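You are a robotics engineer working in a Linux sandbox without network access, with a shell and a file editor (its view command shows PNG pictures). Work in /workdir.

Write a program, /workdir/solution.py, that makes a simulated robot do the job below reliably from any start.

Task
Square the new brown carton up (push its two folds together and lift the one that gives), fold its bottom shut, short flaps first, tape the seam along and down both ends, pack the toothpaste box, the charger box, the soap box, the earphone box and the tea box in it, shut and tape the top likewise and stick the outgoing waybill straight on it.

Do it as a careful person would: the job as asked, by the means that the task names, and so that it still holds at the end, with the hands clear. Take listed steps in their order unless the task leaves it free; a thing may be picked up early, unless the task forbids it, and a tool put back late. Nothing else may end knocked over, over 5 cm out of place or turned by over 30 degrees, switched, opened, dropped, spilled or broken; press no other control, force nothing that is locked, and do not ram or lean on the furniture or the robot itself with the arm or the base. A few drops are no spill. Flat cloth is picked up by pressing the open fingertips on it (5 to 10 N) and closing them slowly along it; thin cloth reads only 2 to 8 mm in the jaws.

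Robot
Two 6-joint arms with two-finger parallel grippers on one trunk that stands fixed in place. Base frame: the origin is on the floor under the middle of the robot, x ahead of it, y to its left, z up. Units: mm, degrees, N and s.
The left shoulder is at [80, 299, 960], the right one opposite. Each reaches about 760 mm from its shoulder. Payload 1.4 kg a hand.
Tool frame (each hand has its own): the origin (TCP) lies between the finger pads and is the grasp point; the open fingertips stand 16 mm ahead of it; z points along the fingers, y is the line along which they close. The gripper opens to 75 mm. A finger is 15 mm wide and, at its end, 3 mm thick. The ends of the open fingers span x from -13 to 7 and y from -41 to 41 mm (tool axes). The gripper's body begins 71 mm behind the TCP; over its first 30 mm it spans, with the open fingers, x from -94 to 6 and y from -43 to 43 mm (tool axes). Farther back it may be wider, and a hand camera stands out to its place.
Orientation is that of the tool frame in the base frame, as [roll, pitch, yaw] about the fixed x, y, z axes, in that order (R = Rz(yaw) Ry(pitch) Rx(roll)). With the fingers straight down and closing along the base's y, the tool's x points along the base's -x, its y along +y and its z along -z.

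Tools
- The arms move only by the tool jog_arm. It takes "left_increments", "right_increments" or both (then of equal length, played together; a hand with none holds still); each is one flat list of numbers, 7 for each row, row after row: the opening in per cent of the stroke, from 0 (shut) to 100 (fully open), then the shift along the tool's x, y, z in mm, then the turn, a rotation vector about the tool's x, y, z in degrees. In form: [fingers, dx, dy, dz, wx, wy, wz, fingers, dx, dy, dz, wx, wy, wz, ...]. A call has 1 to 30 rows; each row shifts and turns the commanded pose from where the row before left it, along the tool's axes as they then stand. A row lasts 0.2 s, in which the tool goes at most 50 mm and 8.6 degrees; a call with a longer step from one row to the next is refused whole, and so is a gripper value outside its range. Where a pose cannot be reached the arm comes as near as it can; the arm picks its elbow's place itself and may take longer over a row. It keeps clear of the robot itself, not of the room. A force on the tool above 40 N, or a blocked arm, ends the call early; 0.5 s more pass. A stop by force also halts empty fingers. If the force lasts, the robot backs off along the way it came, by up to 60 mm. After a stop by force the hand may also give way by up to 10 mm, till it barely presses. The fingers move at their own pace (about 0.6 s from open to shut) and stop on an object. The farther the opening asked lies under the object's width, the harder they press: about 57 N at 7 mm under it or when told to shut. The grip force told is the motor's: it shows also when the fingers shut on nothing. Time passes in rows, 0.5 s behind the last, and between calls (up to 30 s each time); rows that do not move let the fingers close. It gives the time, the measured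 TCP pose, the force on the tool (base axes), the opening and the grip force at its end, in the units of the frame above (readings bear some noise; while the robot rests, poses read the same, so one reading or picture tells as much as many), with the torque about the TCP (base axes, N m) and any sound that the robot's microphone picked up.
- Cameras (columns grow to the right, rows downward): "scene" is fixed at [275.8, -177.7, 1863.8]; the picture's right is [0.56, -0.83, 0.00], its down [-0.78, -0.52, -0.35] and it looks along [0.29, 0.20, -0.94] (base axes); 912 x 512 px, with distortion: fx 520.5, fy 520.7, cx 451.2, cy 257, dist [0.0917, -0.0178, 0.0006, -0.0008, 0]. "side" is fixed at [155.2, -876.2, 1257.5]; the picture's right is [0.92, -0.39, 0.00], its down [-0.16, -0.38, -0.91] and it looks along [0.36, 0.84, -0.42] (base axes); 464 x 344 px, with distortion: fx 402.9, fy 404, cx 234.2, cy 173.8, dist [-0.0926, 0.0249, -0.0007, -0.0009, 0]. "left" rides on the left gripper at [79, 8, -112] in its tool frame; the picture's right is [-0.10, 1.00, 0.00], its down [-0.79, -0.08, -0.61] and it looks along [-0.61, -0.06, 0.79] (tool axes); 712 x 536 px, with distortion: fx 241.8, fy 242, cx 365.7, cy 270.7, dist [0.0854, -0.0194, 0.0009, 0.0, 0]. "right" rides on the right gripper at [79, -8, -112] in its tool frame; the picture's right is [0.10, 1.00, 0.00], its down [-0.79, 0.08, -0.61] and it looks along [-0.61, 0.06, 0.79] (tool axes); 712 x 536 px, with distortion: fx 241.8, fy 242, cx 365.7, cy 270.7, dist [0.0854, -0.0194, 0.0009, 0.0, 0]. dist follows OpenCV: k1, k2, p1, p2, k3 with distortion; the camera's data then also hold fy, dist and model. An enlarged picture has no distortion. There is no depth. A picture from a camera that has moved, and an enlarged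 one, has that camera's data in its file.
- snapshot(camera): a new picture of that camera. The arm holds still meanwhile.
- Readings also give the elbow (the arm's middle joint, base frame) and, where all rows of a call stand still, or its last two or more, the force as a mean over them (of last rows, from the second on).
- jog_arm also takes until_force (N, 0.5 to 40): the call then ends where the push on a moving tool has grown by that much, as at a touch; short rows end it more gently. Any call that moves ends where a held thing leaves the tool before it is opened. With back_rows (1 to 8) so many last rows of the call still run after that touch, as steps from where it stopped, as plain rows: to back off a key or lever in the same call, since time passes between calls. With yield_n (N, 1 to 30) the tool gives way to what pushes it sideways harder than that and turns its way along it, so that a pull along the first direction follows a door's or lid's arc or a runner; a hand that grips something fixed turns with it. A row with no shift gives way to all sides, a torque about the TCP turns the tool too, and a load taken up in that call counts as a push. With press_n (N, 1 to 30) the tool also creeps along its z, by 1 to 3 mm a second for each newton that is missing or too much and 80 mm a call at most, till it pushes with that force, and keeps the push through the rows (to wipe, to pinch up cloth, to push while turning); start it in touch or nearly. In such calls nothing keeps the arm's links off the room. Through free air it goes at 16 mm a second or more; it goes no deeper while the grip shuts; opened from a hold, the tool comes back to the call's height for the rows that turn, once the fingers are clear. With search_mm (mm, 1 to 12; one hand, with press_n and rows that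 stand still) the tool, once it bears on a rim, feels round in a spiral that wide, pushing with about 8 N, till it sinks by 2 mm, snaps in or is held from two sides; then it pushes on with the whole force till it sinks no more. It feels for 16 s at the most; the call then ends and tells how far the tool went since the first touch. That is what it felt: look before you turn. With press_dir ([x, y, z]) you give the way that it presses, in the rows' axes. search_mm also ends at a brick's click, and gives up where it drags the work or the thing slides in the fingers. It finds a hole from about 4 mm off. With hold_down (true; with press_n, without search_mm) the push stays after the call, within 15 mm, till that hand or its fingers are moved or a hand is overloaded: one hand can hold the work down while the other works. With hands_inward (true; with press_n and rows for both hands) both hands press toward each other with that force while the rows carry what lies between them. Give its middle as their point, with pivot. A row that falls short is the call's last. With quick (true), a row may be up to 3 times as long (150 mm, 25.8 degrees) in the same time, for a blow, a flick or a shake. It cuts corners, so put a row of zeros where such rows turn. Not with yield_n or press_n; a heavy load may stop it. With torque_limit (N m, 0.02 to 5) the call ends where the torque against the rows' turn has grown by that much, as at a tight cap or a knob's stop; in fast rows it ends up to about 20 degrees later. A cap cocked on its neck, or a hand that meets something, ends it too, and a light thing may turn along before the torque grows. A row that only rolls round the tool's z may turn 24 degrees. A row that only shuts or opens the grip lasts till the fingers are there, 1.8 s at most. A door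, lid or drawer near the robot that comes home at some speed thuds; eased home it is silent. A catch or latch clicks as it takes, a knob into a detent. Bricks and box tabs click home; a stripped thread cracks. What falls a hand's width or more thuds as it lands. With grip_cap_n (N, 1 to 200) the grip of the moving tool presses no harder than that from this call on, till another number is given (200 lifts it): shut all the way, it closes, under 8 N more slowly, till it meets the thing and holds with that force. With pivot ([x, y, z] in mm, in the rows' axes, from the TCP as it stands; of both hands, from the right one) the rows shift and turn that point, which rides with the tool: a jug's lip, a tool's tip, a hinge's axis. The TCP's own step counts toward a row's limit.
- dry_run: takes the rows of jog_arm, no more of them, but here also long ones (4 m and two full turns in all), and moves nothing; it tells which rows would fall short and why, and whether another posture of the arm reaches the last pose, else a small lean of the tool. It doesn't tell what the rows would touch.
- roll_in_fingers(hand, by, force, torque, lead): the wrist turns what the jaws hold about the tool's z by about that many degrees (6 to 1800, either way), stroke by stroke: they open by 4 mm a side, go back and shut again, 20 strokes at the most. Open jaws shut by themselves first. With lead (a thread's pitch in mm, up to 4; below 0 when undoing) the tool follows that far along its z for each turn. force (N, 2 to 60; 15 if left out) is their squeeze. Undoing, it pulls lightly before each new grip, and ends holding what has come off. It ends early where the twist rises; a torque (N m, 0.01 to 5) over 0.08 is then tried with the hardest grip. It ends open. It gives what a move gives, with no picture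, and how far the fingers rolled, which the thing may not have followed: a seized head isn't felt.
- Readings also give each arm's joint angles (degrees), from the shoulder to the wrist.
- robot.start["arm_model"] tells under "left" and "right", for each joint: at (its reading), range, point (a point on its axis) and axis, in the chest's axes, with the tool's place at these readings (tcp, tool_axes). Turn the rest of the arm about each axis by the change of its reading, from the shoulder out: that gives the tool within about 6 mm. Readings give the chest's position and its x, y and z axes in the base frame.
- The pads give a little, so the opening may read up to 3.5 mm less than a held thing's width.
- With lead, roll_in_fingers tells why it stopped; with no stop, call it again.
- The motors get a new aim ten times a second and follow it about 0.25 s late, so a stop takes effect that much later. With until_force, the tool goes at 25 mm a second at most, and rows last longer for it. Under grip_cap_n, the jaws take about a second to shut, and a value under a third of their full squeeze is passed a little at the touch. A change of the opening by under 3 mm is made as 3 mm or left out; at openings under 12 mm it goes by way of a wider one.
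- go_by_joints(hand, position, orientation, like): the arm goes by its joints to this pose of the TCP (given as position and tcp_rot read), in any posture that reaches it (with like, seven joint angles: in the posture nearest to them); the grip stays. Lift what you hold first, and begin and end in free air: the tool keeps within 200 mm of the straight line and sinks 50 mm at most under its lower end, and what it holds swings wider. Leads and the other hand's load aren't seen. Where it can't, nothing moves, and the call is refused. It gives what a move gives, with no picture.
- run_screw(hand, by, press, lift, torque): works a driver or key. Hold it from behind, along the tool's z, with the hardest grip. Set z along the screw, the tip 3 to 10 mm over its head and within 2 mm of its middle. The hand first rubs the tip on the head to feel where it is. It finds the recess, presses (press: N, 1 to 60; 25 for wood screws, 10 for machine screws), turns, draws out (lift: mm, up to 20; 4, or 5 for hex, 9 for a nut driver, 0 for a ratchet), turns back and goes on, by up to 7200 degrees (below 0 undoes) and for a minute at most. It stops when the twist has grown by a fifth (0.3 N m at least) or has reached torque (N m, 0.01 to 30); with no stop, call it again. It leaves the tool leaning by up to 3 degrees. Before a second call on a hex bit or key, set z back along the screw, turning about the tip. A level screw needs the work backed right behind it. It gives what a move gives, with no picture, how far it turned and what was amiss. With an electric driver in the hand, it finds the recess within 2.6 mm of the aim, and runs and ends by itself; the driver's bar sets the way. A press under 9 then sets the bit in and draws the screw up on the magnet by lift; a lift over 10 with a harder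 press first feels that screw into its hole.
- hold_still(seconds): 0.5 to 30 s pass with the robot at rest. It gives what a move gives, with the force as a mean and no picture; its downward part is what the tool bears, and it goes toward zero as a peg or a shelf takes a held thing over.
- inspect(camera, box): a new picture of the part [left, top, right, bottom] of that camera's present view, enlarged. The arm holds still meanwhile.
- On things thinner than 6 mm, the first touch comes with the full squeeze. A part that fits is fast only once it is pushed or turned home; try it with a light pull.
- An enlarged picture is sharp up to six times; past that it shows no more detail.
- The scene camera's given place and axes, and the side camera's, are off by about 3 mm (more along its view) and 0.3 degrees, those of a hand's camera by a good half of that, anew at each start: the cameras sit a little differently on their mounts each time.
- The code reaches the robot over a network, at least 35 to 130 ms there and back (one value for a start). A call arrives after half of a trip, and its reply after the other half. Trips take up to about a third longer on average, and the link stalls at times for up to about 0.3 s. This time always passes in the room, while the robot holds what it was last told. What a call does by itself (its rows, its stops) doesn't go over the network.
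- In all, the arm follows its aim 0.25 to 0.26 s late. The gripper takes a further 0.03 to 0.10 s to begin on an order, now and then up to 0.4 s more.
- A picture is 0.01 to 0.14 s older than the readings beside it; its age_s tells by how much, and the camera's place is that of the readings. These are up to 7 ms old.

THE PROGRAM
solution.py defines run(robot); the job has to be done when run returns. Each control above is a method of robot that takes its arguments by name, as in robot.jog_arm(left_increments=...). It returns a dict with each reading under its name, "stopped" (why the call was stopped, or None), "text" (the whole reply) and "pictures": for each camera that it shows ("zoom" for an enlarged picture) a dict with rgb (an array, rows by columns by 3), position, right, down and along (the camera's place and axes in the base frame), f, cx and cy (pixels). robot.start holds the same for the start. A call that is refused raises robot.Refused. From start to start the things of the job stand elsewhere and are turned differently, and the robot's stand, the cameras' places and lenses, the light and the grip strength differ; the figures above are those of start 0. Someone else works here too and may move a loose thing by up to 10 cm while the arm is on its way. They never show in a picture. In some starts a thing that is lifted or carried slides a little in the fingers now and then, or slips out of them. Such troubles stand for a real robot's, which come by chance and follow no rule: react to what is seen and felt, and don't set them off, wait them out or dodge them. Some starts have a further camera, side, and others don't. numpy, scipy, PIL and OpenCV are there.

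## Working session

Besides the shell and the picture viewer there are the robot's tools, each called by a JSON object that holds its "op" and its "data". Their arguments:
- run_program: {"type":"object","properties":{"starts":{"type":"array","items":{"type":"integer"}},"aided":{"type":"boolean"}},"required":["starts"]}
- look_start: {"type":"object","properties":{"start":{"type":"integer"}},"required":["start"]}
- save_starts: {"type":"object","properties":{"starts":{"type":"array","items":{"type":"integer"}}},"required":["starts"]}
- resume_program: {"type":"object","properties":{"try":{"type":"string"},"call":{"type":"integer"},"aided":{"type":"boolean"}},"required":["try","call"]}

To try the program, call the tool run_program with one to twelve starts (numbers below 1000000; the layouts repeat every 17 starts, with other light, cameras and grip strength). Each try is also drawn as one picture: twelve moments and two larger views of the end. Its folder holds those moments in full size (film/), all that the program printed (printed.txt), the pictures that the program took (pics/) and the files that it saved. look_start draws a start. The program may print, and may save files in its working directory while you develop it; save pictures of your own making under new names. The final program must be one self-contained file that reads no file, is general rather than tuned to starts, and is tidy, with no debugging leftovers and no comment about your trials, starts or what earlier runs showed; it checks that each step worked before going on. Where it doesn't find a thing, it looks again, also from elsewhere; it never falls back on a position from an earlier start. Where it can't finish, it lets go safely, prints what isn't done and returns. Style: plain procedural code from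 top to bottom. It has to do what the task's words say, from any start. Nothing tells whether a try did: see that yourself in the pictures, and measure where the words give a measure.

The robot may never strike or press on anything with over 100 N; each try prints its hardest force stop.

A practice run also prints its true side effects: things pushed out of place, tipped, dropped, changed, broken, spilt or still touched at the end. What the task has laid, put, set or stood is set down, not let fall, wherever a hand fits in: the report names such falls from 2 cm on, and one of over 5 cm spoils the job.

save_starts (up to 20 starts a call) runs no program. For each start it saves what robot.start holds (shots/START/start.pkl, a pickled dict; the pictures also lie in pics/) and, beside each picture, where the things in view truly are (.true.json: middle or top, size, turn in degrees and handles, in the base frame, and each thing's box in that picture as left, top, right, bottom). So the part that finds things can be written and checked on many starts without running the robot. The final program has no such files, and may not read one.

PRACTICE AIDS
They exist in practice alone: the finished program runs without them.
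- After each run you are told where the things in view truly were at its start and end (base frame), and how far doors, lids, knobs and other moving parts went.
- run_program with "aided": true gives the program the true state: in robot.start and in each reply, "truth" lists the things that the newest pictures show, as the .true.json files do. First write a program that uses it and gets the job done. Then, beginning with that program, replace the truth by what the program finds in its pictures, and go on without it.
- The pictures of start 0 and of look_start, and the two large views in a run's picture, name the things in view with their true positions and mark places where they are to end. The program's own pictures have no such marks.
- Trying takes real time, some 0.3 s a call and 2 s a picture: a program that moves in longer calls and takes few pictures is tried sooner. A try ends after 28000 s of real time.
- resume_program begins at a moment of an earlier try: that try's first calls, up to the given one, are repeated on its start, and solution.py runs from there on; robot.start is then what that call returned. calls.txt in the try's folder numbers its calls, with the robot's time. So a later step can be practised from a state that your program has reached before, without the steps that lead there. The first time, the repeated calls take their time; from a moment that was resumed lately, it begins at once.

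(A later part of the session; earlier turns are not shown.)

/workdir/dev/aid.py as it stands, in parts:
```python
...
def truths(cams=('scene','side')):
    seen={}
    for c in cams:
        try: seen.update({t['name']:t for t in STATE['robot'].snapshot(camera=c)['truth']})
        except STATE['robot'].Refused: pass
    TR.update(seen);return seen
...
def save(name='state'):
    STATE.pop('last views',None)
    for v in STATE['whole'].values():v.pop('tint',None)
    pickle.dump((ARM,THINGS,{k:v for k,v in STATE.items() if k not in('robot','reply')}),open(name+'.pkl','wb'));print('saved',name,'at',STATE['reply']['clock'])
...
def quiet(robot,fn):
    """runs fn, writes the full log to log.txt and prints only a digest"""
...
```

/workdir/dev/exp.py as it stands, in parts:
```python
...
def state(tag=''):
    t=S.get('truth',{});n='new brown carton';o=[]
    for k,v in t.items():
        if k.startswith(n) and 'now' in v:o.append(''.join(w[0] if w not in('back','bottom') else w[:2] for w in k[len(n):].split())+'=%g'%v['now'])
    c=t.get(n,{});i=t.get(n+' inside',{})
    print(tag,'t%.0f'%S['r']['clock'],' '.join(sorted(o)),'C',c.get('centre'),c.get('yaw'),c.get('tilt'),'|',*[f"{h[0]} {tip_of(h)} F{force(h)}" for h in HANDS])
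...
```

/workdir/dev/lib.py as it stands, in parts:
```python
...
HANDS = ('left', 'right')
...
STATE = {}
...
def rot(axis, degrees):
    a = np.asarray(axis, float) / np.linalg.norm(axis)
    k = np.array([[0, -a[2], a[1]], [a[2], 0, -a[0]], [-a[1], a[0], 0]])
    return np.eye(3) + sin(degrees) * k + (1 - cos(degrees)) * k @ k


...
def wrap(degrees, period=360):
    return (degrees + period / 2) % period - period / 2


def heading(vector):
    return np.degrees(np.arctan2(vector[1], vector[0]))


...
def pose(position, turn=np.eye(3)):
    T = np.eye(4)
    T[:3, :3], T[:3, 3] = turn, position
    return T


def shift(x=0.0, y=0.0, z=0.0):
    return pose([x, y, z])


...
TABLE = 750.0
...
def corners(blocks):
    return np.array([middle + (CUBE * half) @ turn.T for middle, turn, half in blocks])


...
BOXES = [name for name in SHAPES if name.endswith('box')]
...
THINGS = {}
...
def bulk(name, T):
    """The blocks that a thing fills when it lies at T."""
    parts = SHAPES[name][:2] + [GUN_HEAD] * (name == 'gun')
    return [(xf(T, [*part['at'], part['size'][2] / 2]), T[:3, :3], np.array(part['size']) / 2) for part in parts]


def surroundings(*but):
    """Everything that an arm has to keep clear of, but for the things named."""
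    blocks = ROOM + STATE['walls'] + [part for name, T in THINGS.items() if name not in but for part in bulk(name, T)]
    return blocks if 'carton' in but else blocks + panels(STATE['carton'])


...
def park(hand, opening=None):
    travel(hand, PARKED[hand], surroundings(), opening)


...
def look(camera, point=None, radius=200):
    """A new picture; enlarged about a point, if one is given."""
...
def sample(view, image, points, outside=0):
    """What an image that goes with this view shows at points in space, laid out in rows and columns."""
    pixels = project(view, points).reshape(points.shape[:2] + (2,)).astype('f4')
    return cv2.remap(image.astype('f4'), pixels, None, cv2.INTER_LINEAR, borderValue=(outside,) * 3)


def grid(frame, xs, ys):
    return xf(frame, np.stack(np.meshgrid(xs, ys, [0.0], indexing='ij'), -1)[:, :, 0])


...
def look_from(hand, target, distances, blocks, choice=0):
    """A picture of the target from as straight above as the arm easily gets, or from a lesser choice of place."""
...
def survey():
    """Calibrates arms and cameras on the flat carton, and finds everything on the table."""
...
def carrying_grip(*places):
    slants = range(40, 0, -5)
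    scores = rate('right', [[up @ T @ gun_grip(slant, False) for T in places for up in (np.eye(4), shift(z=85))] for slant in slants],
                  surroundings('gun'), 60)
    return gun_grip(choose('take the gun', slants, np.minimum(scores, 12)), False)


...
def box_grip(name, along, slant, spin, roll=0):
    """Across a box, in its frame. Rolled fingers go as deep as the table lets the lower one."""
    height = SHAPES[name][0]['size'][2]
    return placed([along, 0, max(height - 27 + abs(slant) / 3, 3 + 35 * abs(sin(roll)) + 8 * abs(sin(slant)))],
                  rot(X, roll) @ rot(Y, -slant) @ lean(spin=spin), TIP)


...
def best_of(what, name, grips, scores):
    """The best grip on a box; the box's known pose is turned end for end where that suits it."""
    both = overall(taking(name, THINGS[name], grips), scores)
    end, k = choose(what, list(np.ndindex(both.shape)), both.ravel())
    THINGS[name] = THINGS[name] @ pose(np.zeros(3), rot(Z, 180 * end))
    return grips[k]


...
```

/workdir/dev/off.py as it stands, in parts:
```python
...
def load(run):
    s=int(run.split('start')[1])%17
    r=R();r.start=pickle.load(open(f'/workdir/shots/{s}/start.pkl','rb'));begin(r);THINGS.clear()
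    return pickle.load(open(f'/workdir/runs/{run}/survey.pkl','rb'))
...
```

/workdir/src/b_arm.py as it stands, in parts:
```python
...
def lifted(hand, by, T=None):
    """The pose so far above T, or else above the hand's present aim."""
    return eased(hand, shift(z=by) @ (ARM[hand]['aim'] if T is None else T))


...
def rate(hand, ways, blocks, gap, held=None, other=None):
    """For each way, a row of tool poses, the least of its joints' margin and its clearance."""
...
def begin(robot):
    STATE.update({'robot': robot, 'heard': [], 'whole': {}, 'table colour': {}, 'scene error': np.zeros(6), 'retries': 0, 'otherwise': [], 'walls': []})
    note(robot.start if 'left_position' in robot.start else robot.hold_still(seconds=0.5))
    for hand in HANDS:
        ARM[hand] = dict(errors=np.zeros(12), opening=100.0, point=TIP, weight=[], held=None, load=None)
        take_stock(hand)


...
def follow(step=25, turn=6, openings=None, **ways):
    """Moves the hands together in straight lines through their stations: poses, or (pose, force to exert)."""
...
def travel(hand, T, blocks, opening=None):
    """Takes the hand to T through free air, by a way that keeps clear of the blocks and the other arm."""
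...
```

```bash
cd /workdir
cat > solution.py <<'E'
import sys; sys.path.insert(0,'/workdir/dev')
from aid import *
def collect(robot):
    begin(robot);survey();D={};tr=truths(('scene','side'))
    for name in BOXES+['gun']:
        hand=HANDS[name=='gun'];d=D[name]={'survey':THINGS[name].copy()}
        k={'gun':'blue tape gun'}.get(name,name)
        middle=corners(bulk(name,THINGS[name])).mean((0,1))
        d['scene']=look('scene',middle,150)
        try:
            for c in (0,1):
                v=look_from(hand,middle,(260,300,340),surroundings(),c)
                if v:
                    d['far%d'%c]=v[0];tr.update({t['name']:t for t in STATE['reply'].get('truth',[])});tr.update(truths((hand,)));d['zoom%d'%c]=look(hand,middle,150)
            t=tr[k];T=pose([*t['centre'][:2],TABLE],rot(Z,t['yaw']))
            if name=='gun':
                if abs(wrap(t['yaw']-heading(THINGS[name][:3,0])))>90:T=T@pose([0,0,0],rot(Z,180))
                T=T@shift(-93.9,-16.4)
            d['true']=T;THINGS[name]=T
            if name=='gun':grip=carrying_grip(T)
            else:
                grips=np.array([box_grip(name,a,s,180,r) for a in (-25,25) for s in (-50,-35,-20) for r in (-12,0,12)])
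                grip=best_of('take',name,grips,10-8*np.abs(grips[:,1,2]))
            travel(hand,lifted(hand,85,THINGS[name]@grip),surroundings(),100);d['h85']=look(hand);d['scene85']=look('scene')
            follow(12,**{hand:lifted(hand,48,THINGS[name]@grip)});d['h48']=look(hand)
            follow(12,**{hand:lifted(hand,85,THINGS[name]@grip)})
            t=truths((hand,)).get(k);d['after']=t and t['centre']
        except (RuntimeError,KeyError) as e:print(name,e)
        park(hand)
    for d in D.values():
        for v in d.values():
            if isinstance(v,dict):v.pop('tint',None)
    pickle.dump(D,open('views.pkl','wb'));save('state')
def run(robot):
    quiet(robot,lambda:collect(robot))
E
```

```text
(no output)
```

{"op": "run_program", "data": {"starts": [46,47,42,57,43,39,37,45,50,44], "aided": true}}

```text
start 46: the program ran to its end; ended at 221 s after 184 calls; force stops 0; side effects: none; picture: runs/115_start46/film.png
truly, at the start (base frame, mm): new brown carton middle [400.0, 10.0, 752.0], turned -90.0 degrees; toothpaste box middle [410.0, 199.0, 767.0], turned -15.0 degrees; new brown carton inside top [355.0, 10.0, 828.0], turned -90.0 degrees; charger box middle [437.0, 389.0, 767.0], turned -44.0 degrees; soap box middle [403.0, 290.0, 765.0], turned 5.0 degrees; earphone box middle [576.0, 178.0, 764.0], turned 97.0 degrees; tea box middle [312.0, 344.0, 770.0], turned -112.0 degrees; outgoing waybill middle [390.0, -505.0, 825.0], turned -90.0 degrees; new brown carton back bottom flap middle [311.0, -140.0, 761.0], turned to 0.0 degrees (shut 90.0, open 0.0); new brown carton left bottom flap middle [315.0, 45.0, 758.0], turned to 0.0 degrees (shut 90.0, open 0.0); new brown carton front bottom flap middle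 [311.0, 10.0, 752.0], turned to 0.0 degrees (shut 90.0, open 0.0); new brown carton right bottom flap middle [315.0, -175.0, 754.0], turned to -0.0 degrees (shut 90.0, open 0.0); new brown carton left wall middle [400.0, 45.0, 758.0], turned to 2.0 degrees (shut 90.0, open 0.0); new brown carton back wall middle [400.0, -140.0, 761.0], turned to 178.0 degrees (shut 90.0, open 0.0); new brown carton right wall middle [400.0, -175.0, 754.0], turned to 2.0 degrees (shut 90.0, open 0.0); new brown carton left top flap middle [485.0, 45.0, 758.0], turned to 0.0 degrees (shut 90.0, open 0.0)
truly, at the end (base frame, mm): toothpaste box middle [410.0, 199.0, 767.0], turned -15.0 degrees; new brown carton inside top [355.0, 10.0, 828.0], turned -90.0 degrees; charger box middle [437.0, 389.0, 767.0], turned -44.0 degrees; soap box middle [403.0, 290.0, 765.0], turned 5.0 degrees; earphone box middle [576.0, 178.0, 764.0], turned 97.0 degrees; tea box middle [312.0, 344.0, 770.0], turned -112.0 degrees; outgoing waybill middle [390.0, -505.0, 825.0], turned -90.0 degrees; door lever middle [89.0, 472.0, 1021.0], turned to -0.0 degrees (shut 0.0, open 40.0); new brown carton right bottom flap middle [315.0, -175.0, 754.0], turned to -0.0 degrees (shut 90.0, open 0.0); new brown carton back bottom flap middle [311.0, -140.0, 761.0], turned to 0.0 degrees (shut 90.0, open 0.0); new brown carton right wall middle [400.0, -175.0, 754.0], turned to 2.0 degrees (shut 90.0, open 0.0); blue tape gun middle [434.0, -356.0, 779.0], turned 10.0 degrees; new brown carton back wall middle [400.0, -140.0, 761.0], turned to 178.0 degrees (shut 90.0, open 0.0); new brown carton left bottom flap middle [315.0, 45.0, 758.0], turned to 0.0 degrees (shut 90.0, open 0.0); label feeder middle [426.0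, -505.0, 787.0], turned -90.0 degrees; new brown carton front bottom flap middle [311.0, 10.0, 752.0], turned to 0.0 degrees (shut 90.0, open 0.0)
truly, parts that move: new brown carton back bottom flap turns from 90 (shut) to 0 (open) degrees: 0 at the start, 0 to 0 on the way, 0 at the end; new brown carton left bottom flap turns from 90 (shut) to 0 (open) degrees: 0 at the start, 0 to 0 on the way, 0 at the end; new brown carton front bottom flap turns from 90 (shut) to 0 (open) degrees: 0 at the start, 0 to 0 on the way, 0 at the end; new brown carton right bottom flap turns from 90 (shut) to 0 (open) degrees: -0 at the start, -0 to -0 on the way, -0 at the end; new brown carton left wall turns from 90 (shut) to 0 (open) degrees: 2 at the start, 2 to 2 on the way, 2 at the end; new brown carton back wall turns from 90 (shut) to 0 (open) degrees: 178 at the start, 178 to 178 on the way, 178 at the end; new brown carton right wall turns from 90 (shut) to 0 (open) degrees: 2 at the start, 2 to 2 on the way, 2 at the end; new brown carton left top flap turns from 90 (shut) to 0 (open) degrees: 0 at the start, 0 to 0 on the way, 0 at the end
charger box no room to take
 | cuts 0 retries 0 | saved state at 220.9

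start 47: the program ran to its end; ended at 244 s after 203 calls; force stops 0; side effects: none; picture: runs/115_start47/film.png
truly, at the start (base frame, mm): new brown carton middle [381.0, 122.0, 752.0], turned -77.0 degrees; toothpaste box middle [364.0, 427.0, 767.0], turned -64.0 degrees; new brown carton inside top [338.0, 112.0, 828.0], turned -77.0 degrees; charger box middle [571.0, 468.0, 767.0], turned -26.0 degrees; soap box middle [629.0, 335.0, 765.0], turned -42.0 degrees; earphone box middle [556.0, 224.0, 764.0], turned 77.0 degrees; tea box middle [671.0, 159.0, 770.0], turned -74.0 degrees; outgoing waybill middle [379.0, -427.0, 825.0], turned -78.0 degrees; label feeder middle [415.0, -419.0, 787.0], turned -78.0 degrees; new brown carton left bottom flap middle [291.0, 137.0, 758.0], turned to 0.0 degrees (shut 90.0, open 0.0); new brown carton left wall middle [373.0, 156.0, 758.0], turned to 2.0 degrees (shut 90.0, open 0.0); new brown carton front bottom flap middle [295.0, 102.0, 752.0], turned to 0.0 degrees (shut 90.0, open 0.0); new brown carton left top flap middle [456.0, 176.0, 758.0], turned to 0.0 degrees (shut 90.0, open 0.0); blue tape gun middle [512.0, -257.0, 779.0], turned -2.0 degrees; new brown carton front top flap middle [468.0, 142.0, 752.0], turned to 0.0 degrees (shut 90.0, open 0.0); door lever middle [139.0, 572.0, 1021.0], turned to -0.0 degrees (shut 0.0, open 40.0)
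truly, at the end (base frame, mm): new brown carton middle [381.0, 122.0, 752.0], turned -77.0 degrees; toothpaste box middle [364.0, 427.0, 767.0], turned -64.0 degrees; new brown carton inside top [338.0, 112.0, 828.0], turned -77.0 degrees; charger box middle [571.0, 468.0, 767.0], turned -26.0 degrees; soap box middle [629.0, 335.0, 765.0], turned -42.0 degrees; earphone box middle [563.0, 141.0, 764.0], turned 77.0 degrees; tea box middle [671.0, 159.0, 770.0], turned -74.0 degrees; outgoing waybill middle [379.0, -427.0, 825.0], turned -78.0 degrees; door lever middle [139.0, 572.0, 1021.0], turned to -0.0 degrees (shut 0.0, open 40.0); new brown carton left bottom flap middle [291.0, 137.0, 758.0], turned to 0.0 degrees (shut 90.0, open 0.0); new brown carton left wall middle [373.0, 156.0, 758.0], turned to 2.0 degrees (shut 90.0, open 0.0); label feeder middle [415.0, -419.0, 787.0], turned -78.0 degrees; new brown carton front bottom flap middle [295.0, 102.0, 752.0], turned to 0.0 degrees (shut 90.0, open 0.0); new brown carton right bottom flap middle [341.0, -77.0, 754.0], turned to -0.0 degrees (shut 90.0, open 0.0); new brown carton left top flap middle [456.0, 176.0, 758.0], turned to 0.0 degrees (shut 90.0, open 0.0); new brown carton back bottom flap middle [329.0, -44.0, 761.0], turned to 0.0 degrees (shut 90.0, open 0.0)
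truly, parts that move: new brown carton left bottom flap turns from 90 (shut) to 0 (open) degrees: 0 at the start, 0 to 0 on the way, 0 at the end; new brown carton left wall turns from 90 (shut) to 0 (open) degrees: 2 at the start, 2 to 2 on the way, 2 at the end; new brown carton front bottom flap turns from 90 (shut) to 0 (open) degrees: 0 at the start, 0 to 0 on the way, 0 at the end; new brown carton left top flap turns from 90 (shut) to 0 (open) degrees: 0 at the start, 0 to 0 on the way, 0 at the end; new brown carton front top flap turns from 90 (shut) to 0 (open) degrees: 0 at the start, 0 to 0 on the way, 0 at the end; door lever turns from 0 (shut) to 40 (open) degrees: -0 at the start, -0 to -0 on the way, -0 at the end; new brown carton right bottom flap turns from 90 (shut) to 0 (open) degrees: -0 at the start, -0 to -0 on the way, -0 at the end; new brown carton back bottom flap turns from 90 (shut) to 0 (open) degrees: 0 at the start, 0 to 0 on the way, 0 at the end
 | cuts 0 retries 0 | saved state at 243.5

start 42: the program ran to its end; ended at 246 s after 209 calls; force stops 0; side effects: none; picture: runs/115_start42/film.png
truly, at the start (base frame, mm): new brown carton middle [366.0, 127.0, 752.0], turned -100.0 degrees; toothpaste box middle [290.0, 407.0, 767.0], turned 110.0 degrees; new brown carton inside top [322.0, 135.0, 829.0], turned -100.0 degrees; charger box middle [393.0, 397.0, 767.0], turned -82.0 degrees; soap box middle [471.0, 513.0, 765.0], turned 105.0 degrees; earphone box middle [586.0, 466.0, 764.0], turned 48.0 degrees; tea box middle [513.0, 292.0, 770.0], turned 4.0 degrees; outgoing waybill middle [274.0, -367.0, 825.0], turned -85.0 degrees; new brown carton back bottom flap middle [252.0, -5.0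, 761.0], turned to 0.0 degrees (shut 90.0, open 0.0); new brown carton back wall middle [339.0, -20.0, 761.0], turned to 178.0 degrees (shut 90.0, open 0.0); new brown carton right bottom flap middle [249.0, -40.0, 754.0], turned to -0.0 degrees (shut 90.0, open 0.0); new brown carton right wall middle [333.0, -55.0, 754.0], turned to 2.0 degrees (shut 90.0, open 0.0); new brown carton left bottom flap middle [288.0, 177.0, 758.0], turned to 0.0 degrees (shut 90.0, open 0.0); new brown carton front bottom flap middle [278.0, 143.0, 752.0], turned to -0.0 degrees (shut 90.0, open 0.0); new brown carton back top flap middle [426.0, -36.0, 761.0], turned to 0.0 degrees (shut 90.0, open 0.0); new brown carton right top flap middle [416.0, -70.0, 754.0], turned to -0.0 degrees (shut 90.0, open 0.0)
truly, at the end (base frame, mm): toothpaste box middle [290.0, 407.0, 767.0], turned 110.0 degrees; new brown carton inside top [322.0, 135.0, 829.0], turned -100.0 degrees; charger box middle [393.0, 397.0, 767.0], turned -82.0 degrees; soap box middle [471.0, 513.0, 765.0], turned 105.0 degrees; earphone box middle [586.0, 466.0, 764.0], turned 48.0 degrees; tea box middle [513.0, 292.0, 770.0], turned 4.0 degrees; outgoing waybill middle [274.0, -367.0, 825.0], turned -85.0 degrees; label feeder middle [310.0, -363.0, 787.0], turned -85.0 degrees; new brown carton left bottom flap middle [288.0, 177.0, 758.0], turned to 0.0 degrees (shut 90.0, open 0.0); new brown carton front bottom flap middle [278.0, 143.0, 752.0], turned to -0.0 degrees (shut 90.0, open 0.0); new brown carton left wall middle [372.0, 162.0, 758.0], turned to 2.0 degrees (shut 90.0, open 0.0); door lever middle [39.0, 622.0, 1021.0], turned to -0.0 degrees (shut 0.0, open 40.0); blue tape gun middle [443.0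, -220.0, 779.0], turned -2.0 degrees; new brown carton right bottom flap middle [249.0, -40.0, 754.0], turned to -0.0 degrees (shut 90.0, open 0.0); new brown carton right wall middle [333.0, -55.0, 754.0], turned to 2.0 degrees (shut 90.0, open 0.0); new brown carton back bottom flap middle [252.0, -5.0, 761.0], turned to 0.0 degrees (shut 90.0, open 0.0)
truly, parts that move: new brown carton back bottom flap turns from 90 (shut) to 0 (open) degrees: 0 at the start, 0 to 0 on the way, 0 at the end; new brown carton back wall turns from 90 (shut) to 0 (open) degrees: 178 at the start, 178 to 178 on the way, 178 at the end; new brown carton right bottom flap turns from 90 (shut) to 0 (open) degrees: -0 at the start, -0 to -0 on the way, -0 at the end; new brown carton right wall turns from 90 (shut) to 0 (open) degrees: 2 at the start, 2 to 2 on the way, 2 at the end; new brown carton left bottom flap turns from 90 (shut) to 0 (open) degrees: 0 at the start, 0 to 0 on the way, 0 at the end; new brown carton front bottom flap turns from 90 (shut) to 0 (open) degrees: -0 at the start, -0 to -0 on the way, -0 at the end; new brown carton back top flap turns from 90 (shut) to 0 (open) degrees: 0 at the start, 0 to 0 on the way, 0 at the end; new brown carton right top flap turns from 90 (shut) to 0 (open) degrees: -0 at the start, -0 to -0 on the way, -0 at the end
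 | cuts 0 retries 0 | saved state at 245.9

start 57: the program ran to its end; ended at 213 s after 190 calls; force stops 0; side effects: none; picture: runs/115_start57/film.png
truly, at the start (base frame, mm): new brown carton middle [407.0, 63.0, 752.0], turned -73.0 degrees; toothpaste box middle [563.0, 280.0, 767.0], turned -107.0 degrees; new brown carton inside top [364.0, 50.0, 828.0], turned -73.0 degrees; charger box middle [656.0, 434.0, 767.0], turned 131.0 degrees; soap box middle [689.0, 286.0, 765.0], turned 119.0 degrees; earphone box middle [406.0, 430.0, 764.0], turned 159.0 degrees; tea box middle [399.0, 265.0, 770.0], turned -89.0 degrees; outgoing waybill middle [353.0, -494.0, 825.0], turned -83.0 degrees; new brown carton front bottom flap middle [322.0, 37.0, 752.0], turned to 0.0 degrees (shut 90.0, open 0.0); new brown carton back bottom flap middle [365.0, -106.0, 761.0], turned to 0.0 degrees (shut 90.0, open 0.0); new brown carton left bottom flap middle [315.0, 72.0, 758.0], turned to 0.0 degrees (shut 90.0, open 0.0); new brown carton right bottom flap middle [379.0, -139.0, 754.0], turned to -0.0 degrees (shut 90.0, open 0.0); new brown carton left wall middle [397.0, 96.0, 758.0], turned to 2.0 degrees (shut 90.0, open 0.0); new brown carton back wall middle [450.0, -81.0, 761.0], turned to 178.0 degrees (shut 90.0, open 0.0); new brown carton left top flap middle [478.0, 121.0, 758.0], turned to 0.0 degrees (shut 90.0, open 0.0); new brown carton right wall middle [460.0, -114.0, 754.0], turned to 2.0 degrees (shut 90.0, open 0.0)
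truly, at the end (base frame, mm): toothpaste box middle [563.0, 280.0, 767.0], turned -107.0 degrees; new brown carton inside top [364.0, 50.0, 828.0], turned -73.0 degrees; charger box middle [656.0, 434.0, 767.0], turned 131.0 degrees; soap box middle [689.0, 286.0, 765.0], turned 119.0 degrees; earphone box middle [406.0, 430.0, 764.0], turned 159.0 degrees; tea box middle [399.0, 265.0, 770.0], turned -89.0 degrees; outgoing waybill middle [353.0, -494.0, 825.0], turned -83.0 degrees; door lever middle [139.0, 522.0, 1021.0], turned to -0.0 degrees (shut 0.0, open 40.0); label feeder middle [388.0, -490.0, 787.0], turned -83.0 degrees; new brown carton right bottom flap middle [379.0, -139.0, 754.0], turned to -0.0 degrees (shut 90.0, open 0.0); new brown carton back bottom flap middle [365.0, -106.0, 761.0], turned to 0.0 degrees (shut 90.0, open 0.0); new brown carton left bottom flap middle [315.0, 72.0, 758.0], turned to 0.0 degrees (shut 90.0, open 0.0); new brown carton left wall middle [397.0, 96.0, 758.0], turned to 2.0 degrees (shut 90.0, open 0.0); blue tape gun middle [480.0, -325.0, 779.0], turned -3.0 degrees; new brown carton front bottom flap middle [322.0, 37.0, 752.0], turned to 0.0 degrees (shut 90.0, open 0.0); new brown carton right wall middle [460.0, -114.0, 754.0], turned to 2.0 degrees (shut 90.0, open 0.0)
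truly, parts that move: new brown carton front bottom flap turns from 90 (shut) to 0 (open) degrees: 0 at the start, 0 to 0 on the way, 0 at the end; new brown carton back bottom flap turns from 90 (shut) to 0 (open) degrees: 0 at the start, 0 to 0 on the way, 0 at the end; new brown carton left bottom flap turns from 90 (shut) to 0 (open) degrees: 0 at the start, 0 to 0 on the way, 0 at the end; new brown carton right bottom flap turns from 90 (shut) to 0 (open) degrees: -0 at the start, -0 to -0 on the way, -0 at the end; new brown carton left wall turns from 90 (shut) to 0 (open) degrees: 2 at the start, 2 to 2 on the way, 2 at the end; new brown carton back wall turns from 90 (shut) to 0 (open) degrees: 178 at the start, 178 to 178 on the way, 178 at the end; new brown carton left top flap turns from 90 (shut) to 0 (open) degrees: 0 at the start, 0 to 0 on the way, 0 at the end; new brown carton right wall turns from 90 (shut) to 0 (open) degrees: 2 at the start, 2 to 2 on the way, 2 at the end
charger box no room to take
 | cuts 0 retries 0 | saved state at 212.7

start 43: the program ran to its end; ended at 240 s after 210 calls; force stops 0; side effects: none; picture: runs/115_start43/film.png
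truly, at the start (base frame, mm): new brown carton middle [302.0, 110.0, 752.0], turned -77.0 degrees; toothpaste box middle [207.0, 385.0, 767.0], turned 70.0 degrees; new brown carton inside top [259.0, 100.0, 828.0], turned -77.0 degrees; charger box middle [523.0, 171.0, 767.0], turned -101.0 degrees; soap box middle [308.0, 459.0, 765.0], turned -104.0 degrees; earphone box middle [311.0, 332.0, 764.0], turned 179.0 degrees; tea box middle [420.0, 348.0, 770.0], turned 105.0 degrees; outgoing waybill middle [217.0, -445.0, 825.0], turned -86.0 degrees; new brown carton back wall middle [335.0, -36.0, 761.0], turned to 178.0 degrees (shut 90.0, open 0.0); new brown carton back bottom flap middle [249.0, -56.0, 761.0], turned to 0.0 degrees (shut 90.0, open 0.0); new brown carton front bottom flap middle [216.0, 90.0, 752.0], turned to 0.0 degrees (shut 90.0, open 0.0); new brown carton right bottom flap middle [260.0, -89.0, 754.0], turned to -0.0 degrees (shut 90.0, open 0.0); new brown carton left wall middle [295.0, 144.0, 758.0], turned to 2.0 degrees (shut 90.0, open 0.0); new brown carton left bottom flap middle [212.0, 126.0, 758.0], turned to 0.0 degrees (shut 90.0, open 0.0); new brown carton back top flap middle [422.0, -17.0, 761.0], turned to 0.0 degrees (shut 90.0, open 0.0); new brown carton front top flap middle [389.0, 130.0, 752.0], turned to 0.0 degrees (shut 90.0, open 0.0)
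truly, at the end (base frame, mm): new brown carton middle [302.0, 110.0, 752.0], turned -77.0 degrees; toothpaste box middle [207.0, 385.0, 767.0], turned 70.0 degrees; new brown carton inside top [259.0, 100.0, 828.0], turned -77.0 degrees; charger box middle [523.0, 171.0, 767.0], turned -101.0 degrees; soap box middle [308.0, 459.0, 765.0], turned -104.0 degrees; earphone box middle [311.0, 332.0, 764.0], turned 179.0 degrees; tea box middle [420.0, 348.0, 770.0], turned 105.0 degrees; outgoing waybill middle [217.0, -445.0, 825.0], turned -86.0 degrees; label feeder middle [253.0, -442.0, 787.0], turned -86.0 degrees; blue tape gun middle [340.0, -265.0, 779.0], turned 1.0 degrees; new brown carton left bottom flap middle [212.0, 126.0, 758.0], turned to 0.0 degrees (shut 90.0, open 0.0); new brown carton left wall middle [295.0, 144.0, 758.0], turned to 2.0 degrees (shut 90.0, open 0.0); new brown carton front bottom flap middle [216.0, 90.0, 752.0], turned to 0.0 degrees (shut 90.0, open 0.0); new brown carton right bottom flap middle [260.0, -89.0, 754.0], turned to -0.0 degrees (shut 90.0, open 0.0); new brown carton left top flap middle [377.0, 163.0, 758.0], turned to 0.0 degrees (shut 90.0, open 0.0); door lever middle [-11.0, 572.0, 1021.0], turned to -0.0 degrees (shut 0.0, open 40.0)
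truly, parts that move: new brown carton back wall turns from 90 (shut) to 0 (open) degrees: 178 at the start, 178 to 178 on the way, 178 at the end; new brown carton back bottom flap turns from 90 (shut) to 0 (open) degrees: 0 at the start, 0 to 0 on the way, 0 at the end; new brown carton front bottom flap turns from 90 (shut) to 0 (open) degrees: 0 at the start, 0 to 0 on the way, 0 at the end; new brown carton right bottom flap turns from 90 (shut) to 0 (open) degrees: -0 at the start, -0 to -0 on the way, -0 at the end; new brown carton left wall turns from 90 (shut) to 0 (open) degrees: 2 at the start, 2 to 2 on the way, 2 at the end; new brown carton left bottom flap turns from 90 (shut) to 0 (open) degrees: 0 at the start, 0 to 0 on the way, 0 at the end; new brown carton back top flap turns from 90 (shut) to 0 (open) degrees: 0 at the start, 0 to 0 on the way, 0 at the end; new brown carton front top flap turns from 90 (shut) to 0 (open) degrees: 0 at the start, 0 to 0 on the way, 0 at the end
toothpaste box no room to take
 | cuts 0 retries 0 | saved state at 239.5

start 39: the program ran to its end; ended at 240 s after 209 calls; force stops 0; side effects: none; picture: runs/115_start39/film.png
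truly, at the start (base frame, mm): new brown carton middle [350.0, 60.0, 752.0], turned -90.0 degrees; toothpaste box middle [250.0, 403.0, 767.0], turned -106.0 degrees; new brown carton inside top [305.0, 60.0, 828.0], turned -90.0 degrees; charger box middle [538.0, 76.0, 767.0], turned -22.0 degrees; soap box middle [374.0, 387.0, 765.0], turned 83.0 degrees; earphone box middle [506.0, 279.0, 764.0], turned 174.0 degrees; tea box middle [236.0, 237.0, 770.0], turned -86.0 degrees; outgoing waybill middle [340.0, -455.0, 825.0], turned -90.0 degrees; new brown carton back bottom flap middle [261.0, -90.0, 761.0], turned to 0.0 degrees (shut 90.0, open 0.0); new brown carton front bottom flap middle [261.0, 60.0, 752.0], turned to 0.0 degrees (shut 90.0, open 0.0); new brown carton back wall middle [350.0, -90.0, 761.0], turned to 178.0 degrees (shut 90.0, open 0.0); new brown carton right bottom flap middle [265.0, -125.0, 754.0], turned to -0.0 degrees (shut 90.0, open 0.0); new brown carton left bottom flap middle [265.0, 95.0, 758.0], turned to 0.0 degrees (shut 90.0, open 0.0); new brown carton right wall middle [350.0, -125.0, 754.0], turned to 2.0 degrees (shut 90.0, open 0.0); new brown carton left wall middle [350.0, 95.0, 758.0], turned to 2.0 degrees (shut 90.0, open 0.0); new brown carton back top flap middle [439.0, -90.0, 761.0], turned to 0.0 degrees (shut 90.0, open 0.0)
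truly, at the end (base frame, mm): new brown carton middle [350.0, 60.0, 752.0], turned -90.0 degrees; toothpaste box middle [250.0, 403.0, 767.0], turned -106.0 degrees; new brown carton inside top [305.0, 60.0, 828.0], turned -90.0 degrees; charger box middle [538.0, 76.0, 767.0], turned -22.0 degrees; soap box middle [374.0, 387.0, 765.0], turned 83.0 degrees; earphone box middle [506.0, 279.0, 764.0], turned 174.0 degrees; tea box middle [236.0, 237.0, 770.0], turned -86.0 degrees; outgoing waybill middle [340.0, -455.0, 825.0], turned -90.0 degrees; door lever middle [39.0, 522.0, 1021.0], turned to -0.0 degrees (shut 0.0, open 40.0); blue tape gun middle [384.0, -306.0, 779.0], turned 10.0 degrees; new brown carton right bottom flap middle [265.0, -125.0, 754.0], turned to -0.0 degrees (shut 90.0, open 0.0); label feeder middle [376.0, -455.0, 787.0], turned -90.0 degrees; new brown carton back bottom flap middle [261.0, -90.0, 761.0], turned to 0.0 degrees (shut 90.0, open 0.0); new brown carton left bottom flap middle [265.0, 95.0, 758.0], turned to 0.0 degrees (shut 90.0, open 0.0); new brown carton right wall middle [350.0, -125.0, 754.0], turned to 2.0 degrees (shut 90.0, open 0.0); new brown carton back wall middle [350.0, -90.0, 761.0], turned to 178.0 degrees (shut 90.0, open 0.0)
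truly, parts that move: new brown carton back bottom flap turns from 90 (shut) to 0 (open) degrees: 0 at the start, 0 to 0 on the way, 0 at the end; new brown carton front bottom flap turns from 90 (shut) to 0 (open) degrees: 0 at the start, 0 to 0 on the way, 0 at the end; new brown carton back wall turns from 90 (shut) to 0 (open) degrees: 178 at the start, 178 to 178 on the way, 178 at the end; new brown carton right bottom flap turns from 90 (shut) to 0 (open) degrees: -0 at the start, -0 to -0 on the way, -0 at the end; new brown carton left bottom flap turns from 90 (shut) to 0 (open) degrees: 0 at the start, 0 to 0 on the way, 0 at the end; new brown carton right wall turns from 90 (shut) to 0 (open) degrees: 2 at the start, 2 to 2 on the way, 2 at the end; new brown carton left wall turns from 90 (shut) to 0 (open) degrees: 2 at the start, 2 to 2 on the way, 2 at the end; new brown carton back top flap turns from 90 (shut) to 0 (open) degrees: 0 at the start, 0 to 0 on the way, 0 at the end
 | cuts 0 retries 0 | saved state at 239.5

start 37: the program ran to its end; ended at 249 s after 213 calls; force stops 0; side effects: none; picture: runs/115_start37/film.png
truly, at the start (base frame, mm): new brown carton middle [364.0, 23.0, 752.0], turned -71.0 degrees; toothpaste box middle [408.0, 337.0, 767.0], turned 174.0 degrees; new brown carton inside top [322.0, 9.0, 828.0], turned -71.0 degrees; charger box middle [341.0, 250.0, 767.0], turned -30.0 degrees; soap box middle [429.0, 431.0, 765.0], turned 87.0 degrees; earphone box middle [641.0, 290.0, 764.0], turned 58.0 degrees; tea box middle [592.0, 41.0, 770.0], turned 61.0 degrees; outgoing waybill middle [311.0, -490.0, 825.0], turned -94.0 degrees; label feeder middle [347.0, -492.0, 787.0],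 turned -94.0 degrees; new brown carton left wall middle [353.0, 57.0, 758.0], turned to 2.0 degrees (shut 90.0, open 0.0); new brown carton left top flap middle [433.0, 84.0, 758.0], turned to 0.0 degrees (shut 90.0, open 0.0); new brown carton left bottom flap middle [273.0, 29.0, 758.0], turned to 0.0 degrees (shut 90.0, open 0.0); blue tape gun middle [448.0, -284.0, 779.0], turned 11.0 degrees; new brown carton front top flap middle [448.0, 52.0, 752.0], turned to 0.0 degrees (shut 90.0, open 0.0); new brown carton front bottom flap middle [280.0, -5.0, 752.0], turned to 0.0 degrees (shut 90.0, open 0.0); new brown carton right bottom flap middle [344.0, -179.0, 754.0], turned to -0.0 degrees (shut 90.0, open 0.0)
truly, at the end (base frame, mm): new brown carton middle [364.0, 23.0, 752.0], turned -71.0 degrees; toothpaste box middle [408.0, 337.0, 767.0], turned 174.0 degrees; new brown carton inside top [322.0, 9.0, 828.0], turned -71.0 degrees; charger box middle [341.0, 250.0, 767.0], turned -30.0 degrees; soap box middle [429.0, 431.0, 765.0], turned 87.0 degrees; earphone box middle [641.0, 290.0, 764.0], turned 58.0 degrees; tea box middle [592.0, 41.0, 770.0], turned 61.0 degrees; outgoing waybill middle [311.0, -490.0, 825.0], turned -94.0 degrees; door lever middle [89.0, 522.0, 1021.0], turned to -0.0 degrees (shut 0.0, open 40.0); new brown carton right bottom flap middle [344.0, -179.0, 754.0], turned to -0.0 degrees (shut 90.0, open 0.0); new brown carton back bottom flap middle [329.0, -147.0, 761.0], turned to 0.0 degrees (shut 90.0, open 0.0); label feeder middle [347.0, -492.0, 787.0], turned -94.0 degrees; blue tape gun middle [448.0, -284.0, 779.0], turned 11.0 degrees; new brown carton right wall middle [424.0, -152.0, 754.0], turned to 2.0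 degrees (shut 90.0, open 0.0); new brown carton left bottom flap middle [273.0, 29.0, 758.0], turned to 0.0 degrees (shut 90.0, open 0.0); new brown carton back wall middle [413.0, -118.0, 761.0], turned to 178.0 degrees (shut 90.0, open 0.0)
truly, parts that move: new brown carton left wall turns from 90 (shut) to 0 (open) degrees: 2 at the start, 2 to 2 on the way, 2 at the end; new brown carton left top flap turns from 90 (shut) to 0 (open) degrees: 0 at the start, 0 to 0 on the way, 0 at the end; new brown carton left bottom flap turns from 90 (shut) to 0 (open) degrees: 0 at the start, 0 to 0 on the way, 0 at the end; new brown carton front top flap turns from 90 (shut) to 0 (open) degrees: 0 at the start, 0 to 0 on the way, 0 at the end; new brown carton front bottom flap turns from 90 (shut) to 0 (open) degrees: 0 at the start, 0 to 0 on the way, 0 at the end; new brown carton right bottom flap turns from 90 (shut) to 0 (open) degrees: -0 at the start, -0 to -0 on the way, -0 at the end; door lever turns from 0 (shut) to 40 (open) degrees: -0 at the start, -0 to -0 on the way, -0 at the end; new brown carton back bottom flap turns from 90 (shut) to 0 (open) degrees: 0 at the start, 0 to 0 on the way, 0 at the end
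tea box no room to take
 | cuts 0 retries 0 | saved state at 248.9

start 45: the program ran to its end; ended at 288 s after 232 calls; force stops 0; side effects: none; picture: runs/115_start45/film.png
truly, at the start (base frame, mm): new brown carton middle [408.0, 67.0, 752.0], turned -105.0 degrees; toothpaste box middle [276.0, 359.0, 767.0], turned 95.0 degrees; new brown carton inside top [365.0, 79.0, 828.0], turned -105.0 degrees; charger box middle [364.0, 342.0, 767.0], turned -57.0 degrees; soap box middle [566.0, 417.0, 765.0], turned -71.0 degrees; earphone box middle [491.0, 239.0, 764.0], turned 88.0 degrees; tea box middle [453.0, 465.0, 770.0], turned 150.0 degrees; outgoing waybill middle [359.0, -446.0, 825.0], turned -64.0 degrees; label feeder middle [391.0, -430.0, 787.0], turned -64.0 degrees; blue tape gun middle [473.0, -258.0, 779.0], turned 1.0 degrees; new brown carton left bottom flap middle [336.0, 123.0, 758.0], turned to 0.0 degrees (shut 90.0, open 0.0); door lever middle [89.0, 572.0, 1021.0], turned to -0.0 degrees (shut 0.0, open 40.0); new brown carton front bottom flap middle [323.0, 90.0, 752.0], turned to 0.0 degrees (shut 90.0, open 0.0); new brown carton right wall middle [360.0, -112.0, 754.0], turned to 2.0 degrees (shut 90.0, open 0.0); folded orange t-shirt middle [448.0, -633.0, 781.0], turned -89.0 degrees; new brown carton right top flap middle [442.0, -134.0, 754.0], turned to -0.0 degrees (shut 90.0, open 0.0)
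truly, at the end (base frame, mm): new brown carton middle [408.0, 67.0, 752.0], turned -105.0 degrees; toothpaste box middle [276.0, 359.0, 767.0], turned 95.0 degrees; new brown carton inside top [365.0, 79.0, 828.0], turned -105.0 degrees; charger box middle [364.0, 342.0, 767.0], turned -57.0 degrees; soap box middle [566.0, 417.0, 765.0], turned -71.0 degrees; earphone box middle [491.0, 239.0, 764.0], turned 88.0 degrees; tea box middle [453.0, 465.0, 770.0], turned 150.0 degrees; outgoing waybill middle [359.0, -446.0, 825.0], turned -64.0 degrees; door lever middle [89.0, 572.0, 1021.0], turned to -0.0 degrees (shut 0.0, open 40.0); label feeder middle [391.0, -430.0, 787.0], turned -64.0 degrees; new brown carton left bottom flap middle [336.0, 123.0, 758.0], turned to 0.0 degrees (shut 90.0, open 0.0); new brown carton right bottom flap middle [278.0, -89.0, 754.0], turned to -0.0 degrees (shut 90.0, open 0.0); new brown carton front bottom flap middle [323.0, 90.0, 752.0], turned to 0.0 degrees (shut 90.0, open 0.0); new brown carton right wall middle [360.0, -112.0, 754.0], turned to 2.0 degrees (shut 90.0, open 0.0); new brown carton back bottom flap middle [283.0, -54.0, 761.0], turned to 0.0 degrees (shut 90.0, open 0.0); new brown carton back wall middle [369.0, -77.0, 761.0], turned to 178.0 degrees (shut 90.0, open 0.0)
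truly, parts that move: new brown carton left bottom flap turns from 90 (shut) to 0 (open) degrees: 0 at the start, 0 to 0 on the way, 0 at the end; door lever turns from 0 (shut) to 40 (open) degrees: -0 at the start, -0 to -0 on the way, -0 at the end; new brown carton front bottom flap turns from 90 (shut) to 0 (open) degrees: 0 at the start, 0 to 0 on the way, 0 at the end; new brown carton right wall turns from 90 (shut) to 0 (open) degrees: 2 at the start, 2 to 2 on the way, 2 at the end; new brown carton right top flap turns from 90 (shut) to 0 (open) degrees: -0 at the start, -0 to -0 on the way, -0 at the end; new brown carton right bottom flap turns from 90 (shut) to 0 (open) degrees: -0 at the start, -0 to -0 on the way, -0 at the end; new brown carton back bottom flap turns from 90 (shut) to 0 (open) degrees: 0 at the start, 0 to 0 on the way, 0 at the end; new brown carton back wall turns from 90 (shut) to 0 (open) degrees: 178 at the start, 178 to 178 on the way, 178 at the end
 | cuts 0 retries 0 | saved state at 287.6

start 50: the program ran to its end; ended at 241 s after 208 calls; force stops 0; side effects: none; picture: runs/115_start50/film.png
truly, at the start (base frame, mm): new brown carton middle [500.0, 110.0, 752.0], turned -90.0 degrees; toothpaste box middle [378.0, 442.0, 767.0], turned -103.0 degrees; new brown carton inside top [455.0, 110.0, 828.0], turned -90.0 degrees; charger box middle [420.0, 312.0, 767.0], turned 28.0 degrees; soap box middle [568.0, 400.0, 765.0], turned 120.0 degrees; earphone box middle [683.0, 219.0, 764.0], turned 124.0 degrees; tea box middle [666.0, 398.0, 770.0], turned -55.0 degrees; outgoing waybill middle [490.0, -405.0, 825.0], turned -90.0 degrees; new brown carton left bottom flap middle [415.0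, 145.0, 758.0], turned to 0.0 degrees (shut 90.0, open 0.0); new brown carton back bottom flap middle [411.0, -40.0, 761.0], turned to 0.0 degrees (shut 90.0, open 0.0); new brown carton right bottom flap middle [415.0, -75.0, 754.0], turned to -0.0 degrees (shut 90.0, open 0.0); new brown carton front bottom flap middle [411.0, 110.0, 752.0], turned to 0.0 degrees (shut 90.0, open 0.0); new brown carton left wall middle [500.0, 145.0, 758.0], turned to 2.0 degrees (shut 90.0, open 0.0); new brown carton back wall middle [500.0, -40.0, 761.0], turned to 178.0 degrees (shut 90.0, open 0.0); new brown carton right wall middle [500.0, -75.0, 754.0], turned to 2.0 degrees (shut 90.0, open 0.0); new brown carton left top flap middle [585.0, 145.0, 758.0], turned to 0.0 degrees (shut 90.0, open 0.0)
truly, at the end (base frame, mm): new brown carton middle [500.0, 110.0, 752.0], turned -90.0 degrees; toothpaste box middle [378.0, 442.0, 767.0], turned -103.0 degrees; new brown carton inside top [455.0, 110.0, 828.0], turned -90.0 degrees; charger box middle [420.0, 312.0, 767.0], turned 28.0 degrees; soap box middle [568.0, 400.0, 765.0], turned 120.0 degrees; earphone box middle [683.0, 219.0, 764.0], turned 124.0 degrees; tea box middle [666.0, 398.0, 770.0], turned -55.0 degrees; outgoing waybill middle [490.0, -405.0, 825.0], turned -90.0 degrees; door lever middle [189.0, 572.0, 1021.0], turned to -0.0 degrees (shut 0.0, open 40.0); new brown carton left bottom flap middle [415.0, 145.0, 758.0], turned to 0.0 degrees (shut 90.0, open 0.0); new brown carton front bottom flap middle [411.0, 110.0, 752.0], turned to 0.0 degrees (shut 90.0, open 0.0); new brown carton right bottom flap middle [415.0, -75.0, 754.0], turned to -0.0 degrees (shut 90.0, open 0.0); door middle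 [-100.0, 572.0, 999.0], turned to 0.0 degrees (shut 0.0, open 100.0); label feeder middle [526.0, -405.0, 787.0], turned -90.0 degrees; new brown carton back bottom flap middle [411.0, -40.0, 761.0], turned to 0.0 degrees (shut 90.0, open 0.0); new brown carton left wall middle [500.0, 145.0, 758.0], turned to 2.0 degrees (shut 90.0, open 0.0)
truly, parts that move: new brown carton left bottom flap turns from 90 (shut) to 0 (open) degrees: 0 at the start, 0 to 0 on the way, 0 at the end; new brown carton back bottom flap turns from 90 (shut) to 0 (open) degrees: 0 at the start, 0 to 0 on the way, 0 at the end; new brown carton right bottom flap turns from 90 (shut) to 0 (open) degrees: -0 at the start, -0 to -0 on the way, -0 at the end; new brown carton front bottom flap turns from 90 (shut) to 0 (open) degrees: 0 at the start, 0 to 0 on the way, 0 at the end; new brown carton left wall turns from 90 (shut) to 0 (open) degrees: 2 at the start, 2 to 2 on the way, 2 at the end; new brown carton back wall turns from 90 (shut) to 0 (open) degrees: 178 at the start, 178 to 178 on the way, 178 at the end; new brown carton right wall turns from 90 (shut) to 0 (open) degrees: 2 at the start, 2 to 2 on the way, 2 at the end; new brown carton left top flap turns from 90 (shut) to 0 (open) degrees: 0 at the start, 0 to 0 on the way, 0 at the end
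 | cuts 0 retries 0 | saved state at 241.0

start 44: the program ran to its end; ended at 238 s after 192 calls; force stops 0; side effects: none; picture: runs/115_start44/film.png
truly, at the start (base frame, mm): new brown carton middle [478.0, 118.0, 752.0], turned -89.0 degrees; toothpaste box middle [331.0, 329.0, 767.0], turned -89.0 degrees; new brown carton inside top [433.0, 118.0, 828.0], turned -89.0 degrees; charger box middle [673.0, 205.0, 767.0], turned 64.0 degrees; soap box middle [715.0, 365.0, 765.0], turned 126.0 degrees; earphone box middle [451.0, 366.0, 764.0], turned -98.0 degrees; tea box middle [541.0, 412.0, 770.0], turned -83.0 degrees; outgoing waybill middle [457.0, -440.0, 825.0], turned -91.0 degrees; new brown carton left bottom flap middle [392.0, 152.0, 758.0], turned to 0.0 degrees (shut 90.0, open 0.0); new brown carton back bottom flap middle [391.0, -33.0, 761.0], turned to 0.0 degrees (shut 90.0, open 0.0); new brown carton right bottom flap middle [395.0, -68.0, 754.0], turned to -0.0 degrees (shut 90.0, open 0.0); new brown carton front bottom flap middle [389.0, 117.0, 752.0], turned to 0.0 degrees (shut 90.0, open 0.0); new brown carton left wall middle [477.0, 154.0, 758.0], turned to 2.0 degrees (shut 90.0, open 0.0); new brown carton back wall middle [480.0, -31.0, 761.0], turned to 178.0 degrees (shut 90.0, open 0.0); new brown carton left top flap middle [562.0, 155.0, 758.0], turned to 0.0 degrees (shut 90.0, open 0.0); new brown carton front top flap middle [566.0, 120.0, 752.0], turned to 0.0 degrees (shut 90.0, open 0.0)
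truly, at the end (base frame, mm): toothpaste box middle [331.0, 329.0, 767.0], turned -89.0 degrees; new brown carton inside top [433.0, 118.0, 828.0], turned -89.0 degrees; charger box middle [673.0, 205.0, 767.0], turned 64.0 degrees; soap box middle [715.0, 365.0, 765.0], turned 126.0 degrees; earphone box middle [451.0, 366.0, 764.0], turned -98.0 degrees; tea box middle [541.0, 412.0, 770.0], turned -83.0 degrees; outgoing waybill middle [457.0, -440.0, 825.0], turned -91.0 degrees; door lever middle [139.0, 572.0, 1021.0], turned to -0.0 degrees (shut 0.0, open 40.0); new brown carton left bottom flap middle [392.0, 152.0, 758.0], turned to 0.0 degrees (shut 90.0, open 0.0); new brown carton front bottom flap middle [389.0, 117.0, 752.0], turned to 0.0 degrees (shut 90.0, open 0.0); blue tape gun middle [475.0, -271.0, 779.0], turned 8.0 degrees; new brown carton right bottom flap middle [395.0, -68.0, 754.0], turned to -0.0 degrees (shut 90.0, open 0.0); label feeder middle [493.0, -441.0, 787.0], turned -91.0 degrees; new brown carton left wall middle [477.0, 154.0, 758.0], turned to 2.0 degrees (shut 90.0, open 0.0); new brown carton back bottom flap middle [391.0, -33.0, 761.0], turned to 0.0 degrees (shut 90.0, open 0.0); door middle [-150.0, 572.0, 999.0], turned to 0.0 degrees (shut 0.0, open 100.0)
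truly, parts that move: new brown carton left bottom flap turns from 90 (shut) to 0 (open) degrees: 0 at the start, 0 to 0 on the way, 0 at the end; new brown carton back bottom flap turns from 90 (shut) to 0 (open) degrees: 0 at the start, 0 to 0 on the way, 0 at the end; new brown carton right bottom flap turns from 90 (shut) to 0 (open) degrees: -0 at the start, -0 to -0 on the way, -0 at the end; new brown carton front bottom flap turns from 90 (shut) to 0 (open) degrees: 0 at the start, 0 to 0 on the way, 0 at the end; new brown carton left wall turns from 90 (shut) to 0 (open) degrees: 2 at the start, 2 to 2 on the way, 2 at the end; new brown carton back wall turns from 90 (shut) to 0 (open) degrees: 178 at the start, 178 to 178 on the way, 178 at the end; new brown carton left top flap turns from 90 (shut) to 0 (open) degrees: 0 at the start, 0 to 0 on the way, 0 at the end; new brown carton front top flap turns from 90 (shut) to 0 (open) degrees: 0 at the start, 0 to 0 on the way, 0 at the end
charger box no room to take
 | cuts 0 retries 0 | saved state at 238.4
```

```bash
cd /workdir
cat dev/off.py | head -30; cat > e7.py <<'E'
import sys; sys.path.insert(0,'/workdir/dev')
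from off import *
STARTS=[46,47,42,57,43,39,37,45,50,44]
def data(s):
    a,t,st=pickle.load(open(f'/workdir/runs/115_start{s}/state.pkl','rb'));ARM.update(a);THINGS.clear();THINGS.update(t);STATE.update(st)
    return pickle.load(open(f'/workdir/runs/115_start{s}/views.pkl','rb'))
if __name__=='__main__':
    rows=[]
    for s in map(int,sys.argv[1:]):
        D=data(s)
        for n in BOXES:
            d=D[n];row=[]
            for k in('scene','far0','zoom0','far1','zoom1','h85','h48'):
                P=grid(d.get('true',d['survey'])@shift(z=SHAPES[n][0]['size'][2]),np.arange(-90,90,.8),np.arange(-45,45,.8))
                im=sample(d[k],d[k]['rgb'],P).transpose(1,0,2)[::-1] if k in d else np.zeros((113,225,3))
                row.append(im)
            rows.append(np.concatenate(row,1))
    Image.fromarray(np.concatenate(rows).astype('u1')).save('view/m.png')
E
python e7.py 46 45
```

```text
import sys; sys.path.insert(0,'/workdir/dev')
from aid import *
class R:pass
def load(run):
    s=int(run.split('start')[1])%17
    r=R();r.start=pickle.load(open(f'/workdir/shots/{s}/start.pkl','rb'));begin(r);THINGS.clear()
    return pickle.load(open(f'/workdir/runs/{run}/survey.pkl','rb'))
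def sheet(ims,cols,w,name='view/m.png'):
    ims=[cv2.resize(np.asarray(i).astype('u1'),(w,int(w*ims[0].shape[0]/ims[0].shape[1])),interpolation=cv2.INTER_AREA) for i in ims];ims+=[ims[0]*0]*(-len(ims)%cols)
    Image.fromarray(np.vstack([np.hstack(ims[i:i+cols]) for i in range(0,len(ims),cols)])).save('/workdir/'+name)
def overlay(v,blocks=(),lines=None):
    im=np.ascontiguousarray(v['rgb']).copy()
    for C in corners(blocks) if len(blocks) else ():
        for a in range(8):
            for b in(1,2,4):
                if not a&b:
                    u=project(v,np.linspace(C[a],C[a+b],6))
                    if (np.abs(u)<3000).all():cv2.polylines(im,[(u*16).astype('i4')],False,(0,255,255),1,cv2.LINE_AA,4)
    if lines is not None:
        for u in project(v,xf(view_pose(v),lines*100)):cv2.circle(im,tuple(u.round().astype(int)),2,(255,0,0),-1)
    return im
def loadcal(run):
    spot,views,tr=load(run);p,e,a=pickle.load(open('/workdir/view/cal.pkl','rb'))[run];STATE['scene error']=e
    for h in HANDS:ARM[h]['errors']=a[h]
    return p,views,tr
def rest(path):
    s=int(path.split('start')[1].split('/')[0])%17
    r=R();r.start=pickle.load(open(f'/workdir/shots/{s}/start.pkl','rb'));THINGS.clear();restore(r,path)
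def thing_blocks(): return [b for n,T in THINGS.items() for b in bulk(n,T)]
def ortho(v,z=TABLE+30,xs=np.arange(800,100,-3),ys=np.arange(650,-650,-3)):
```

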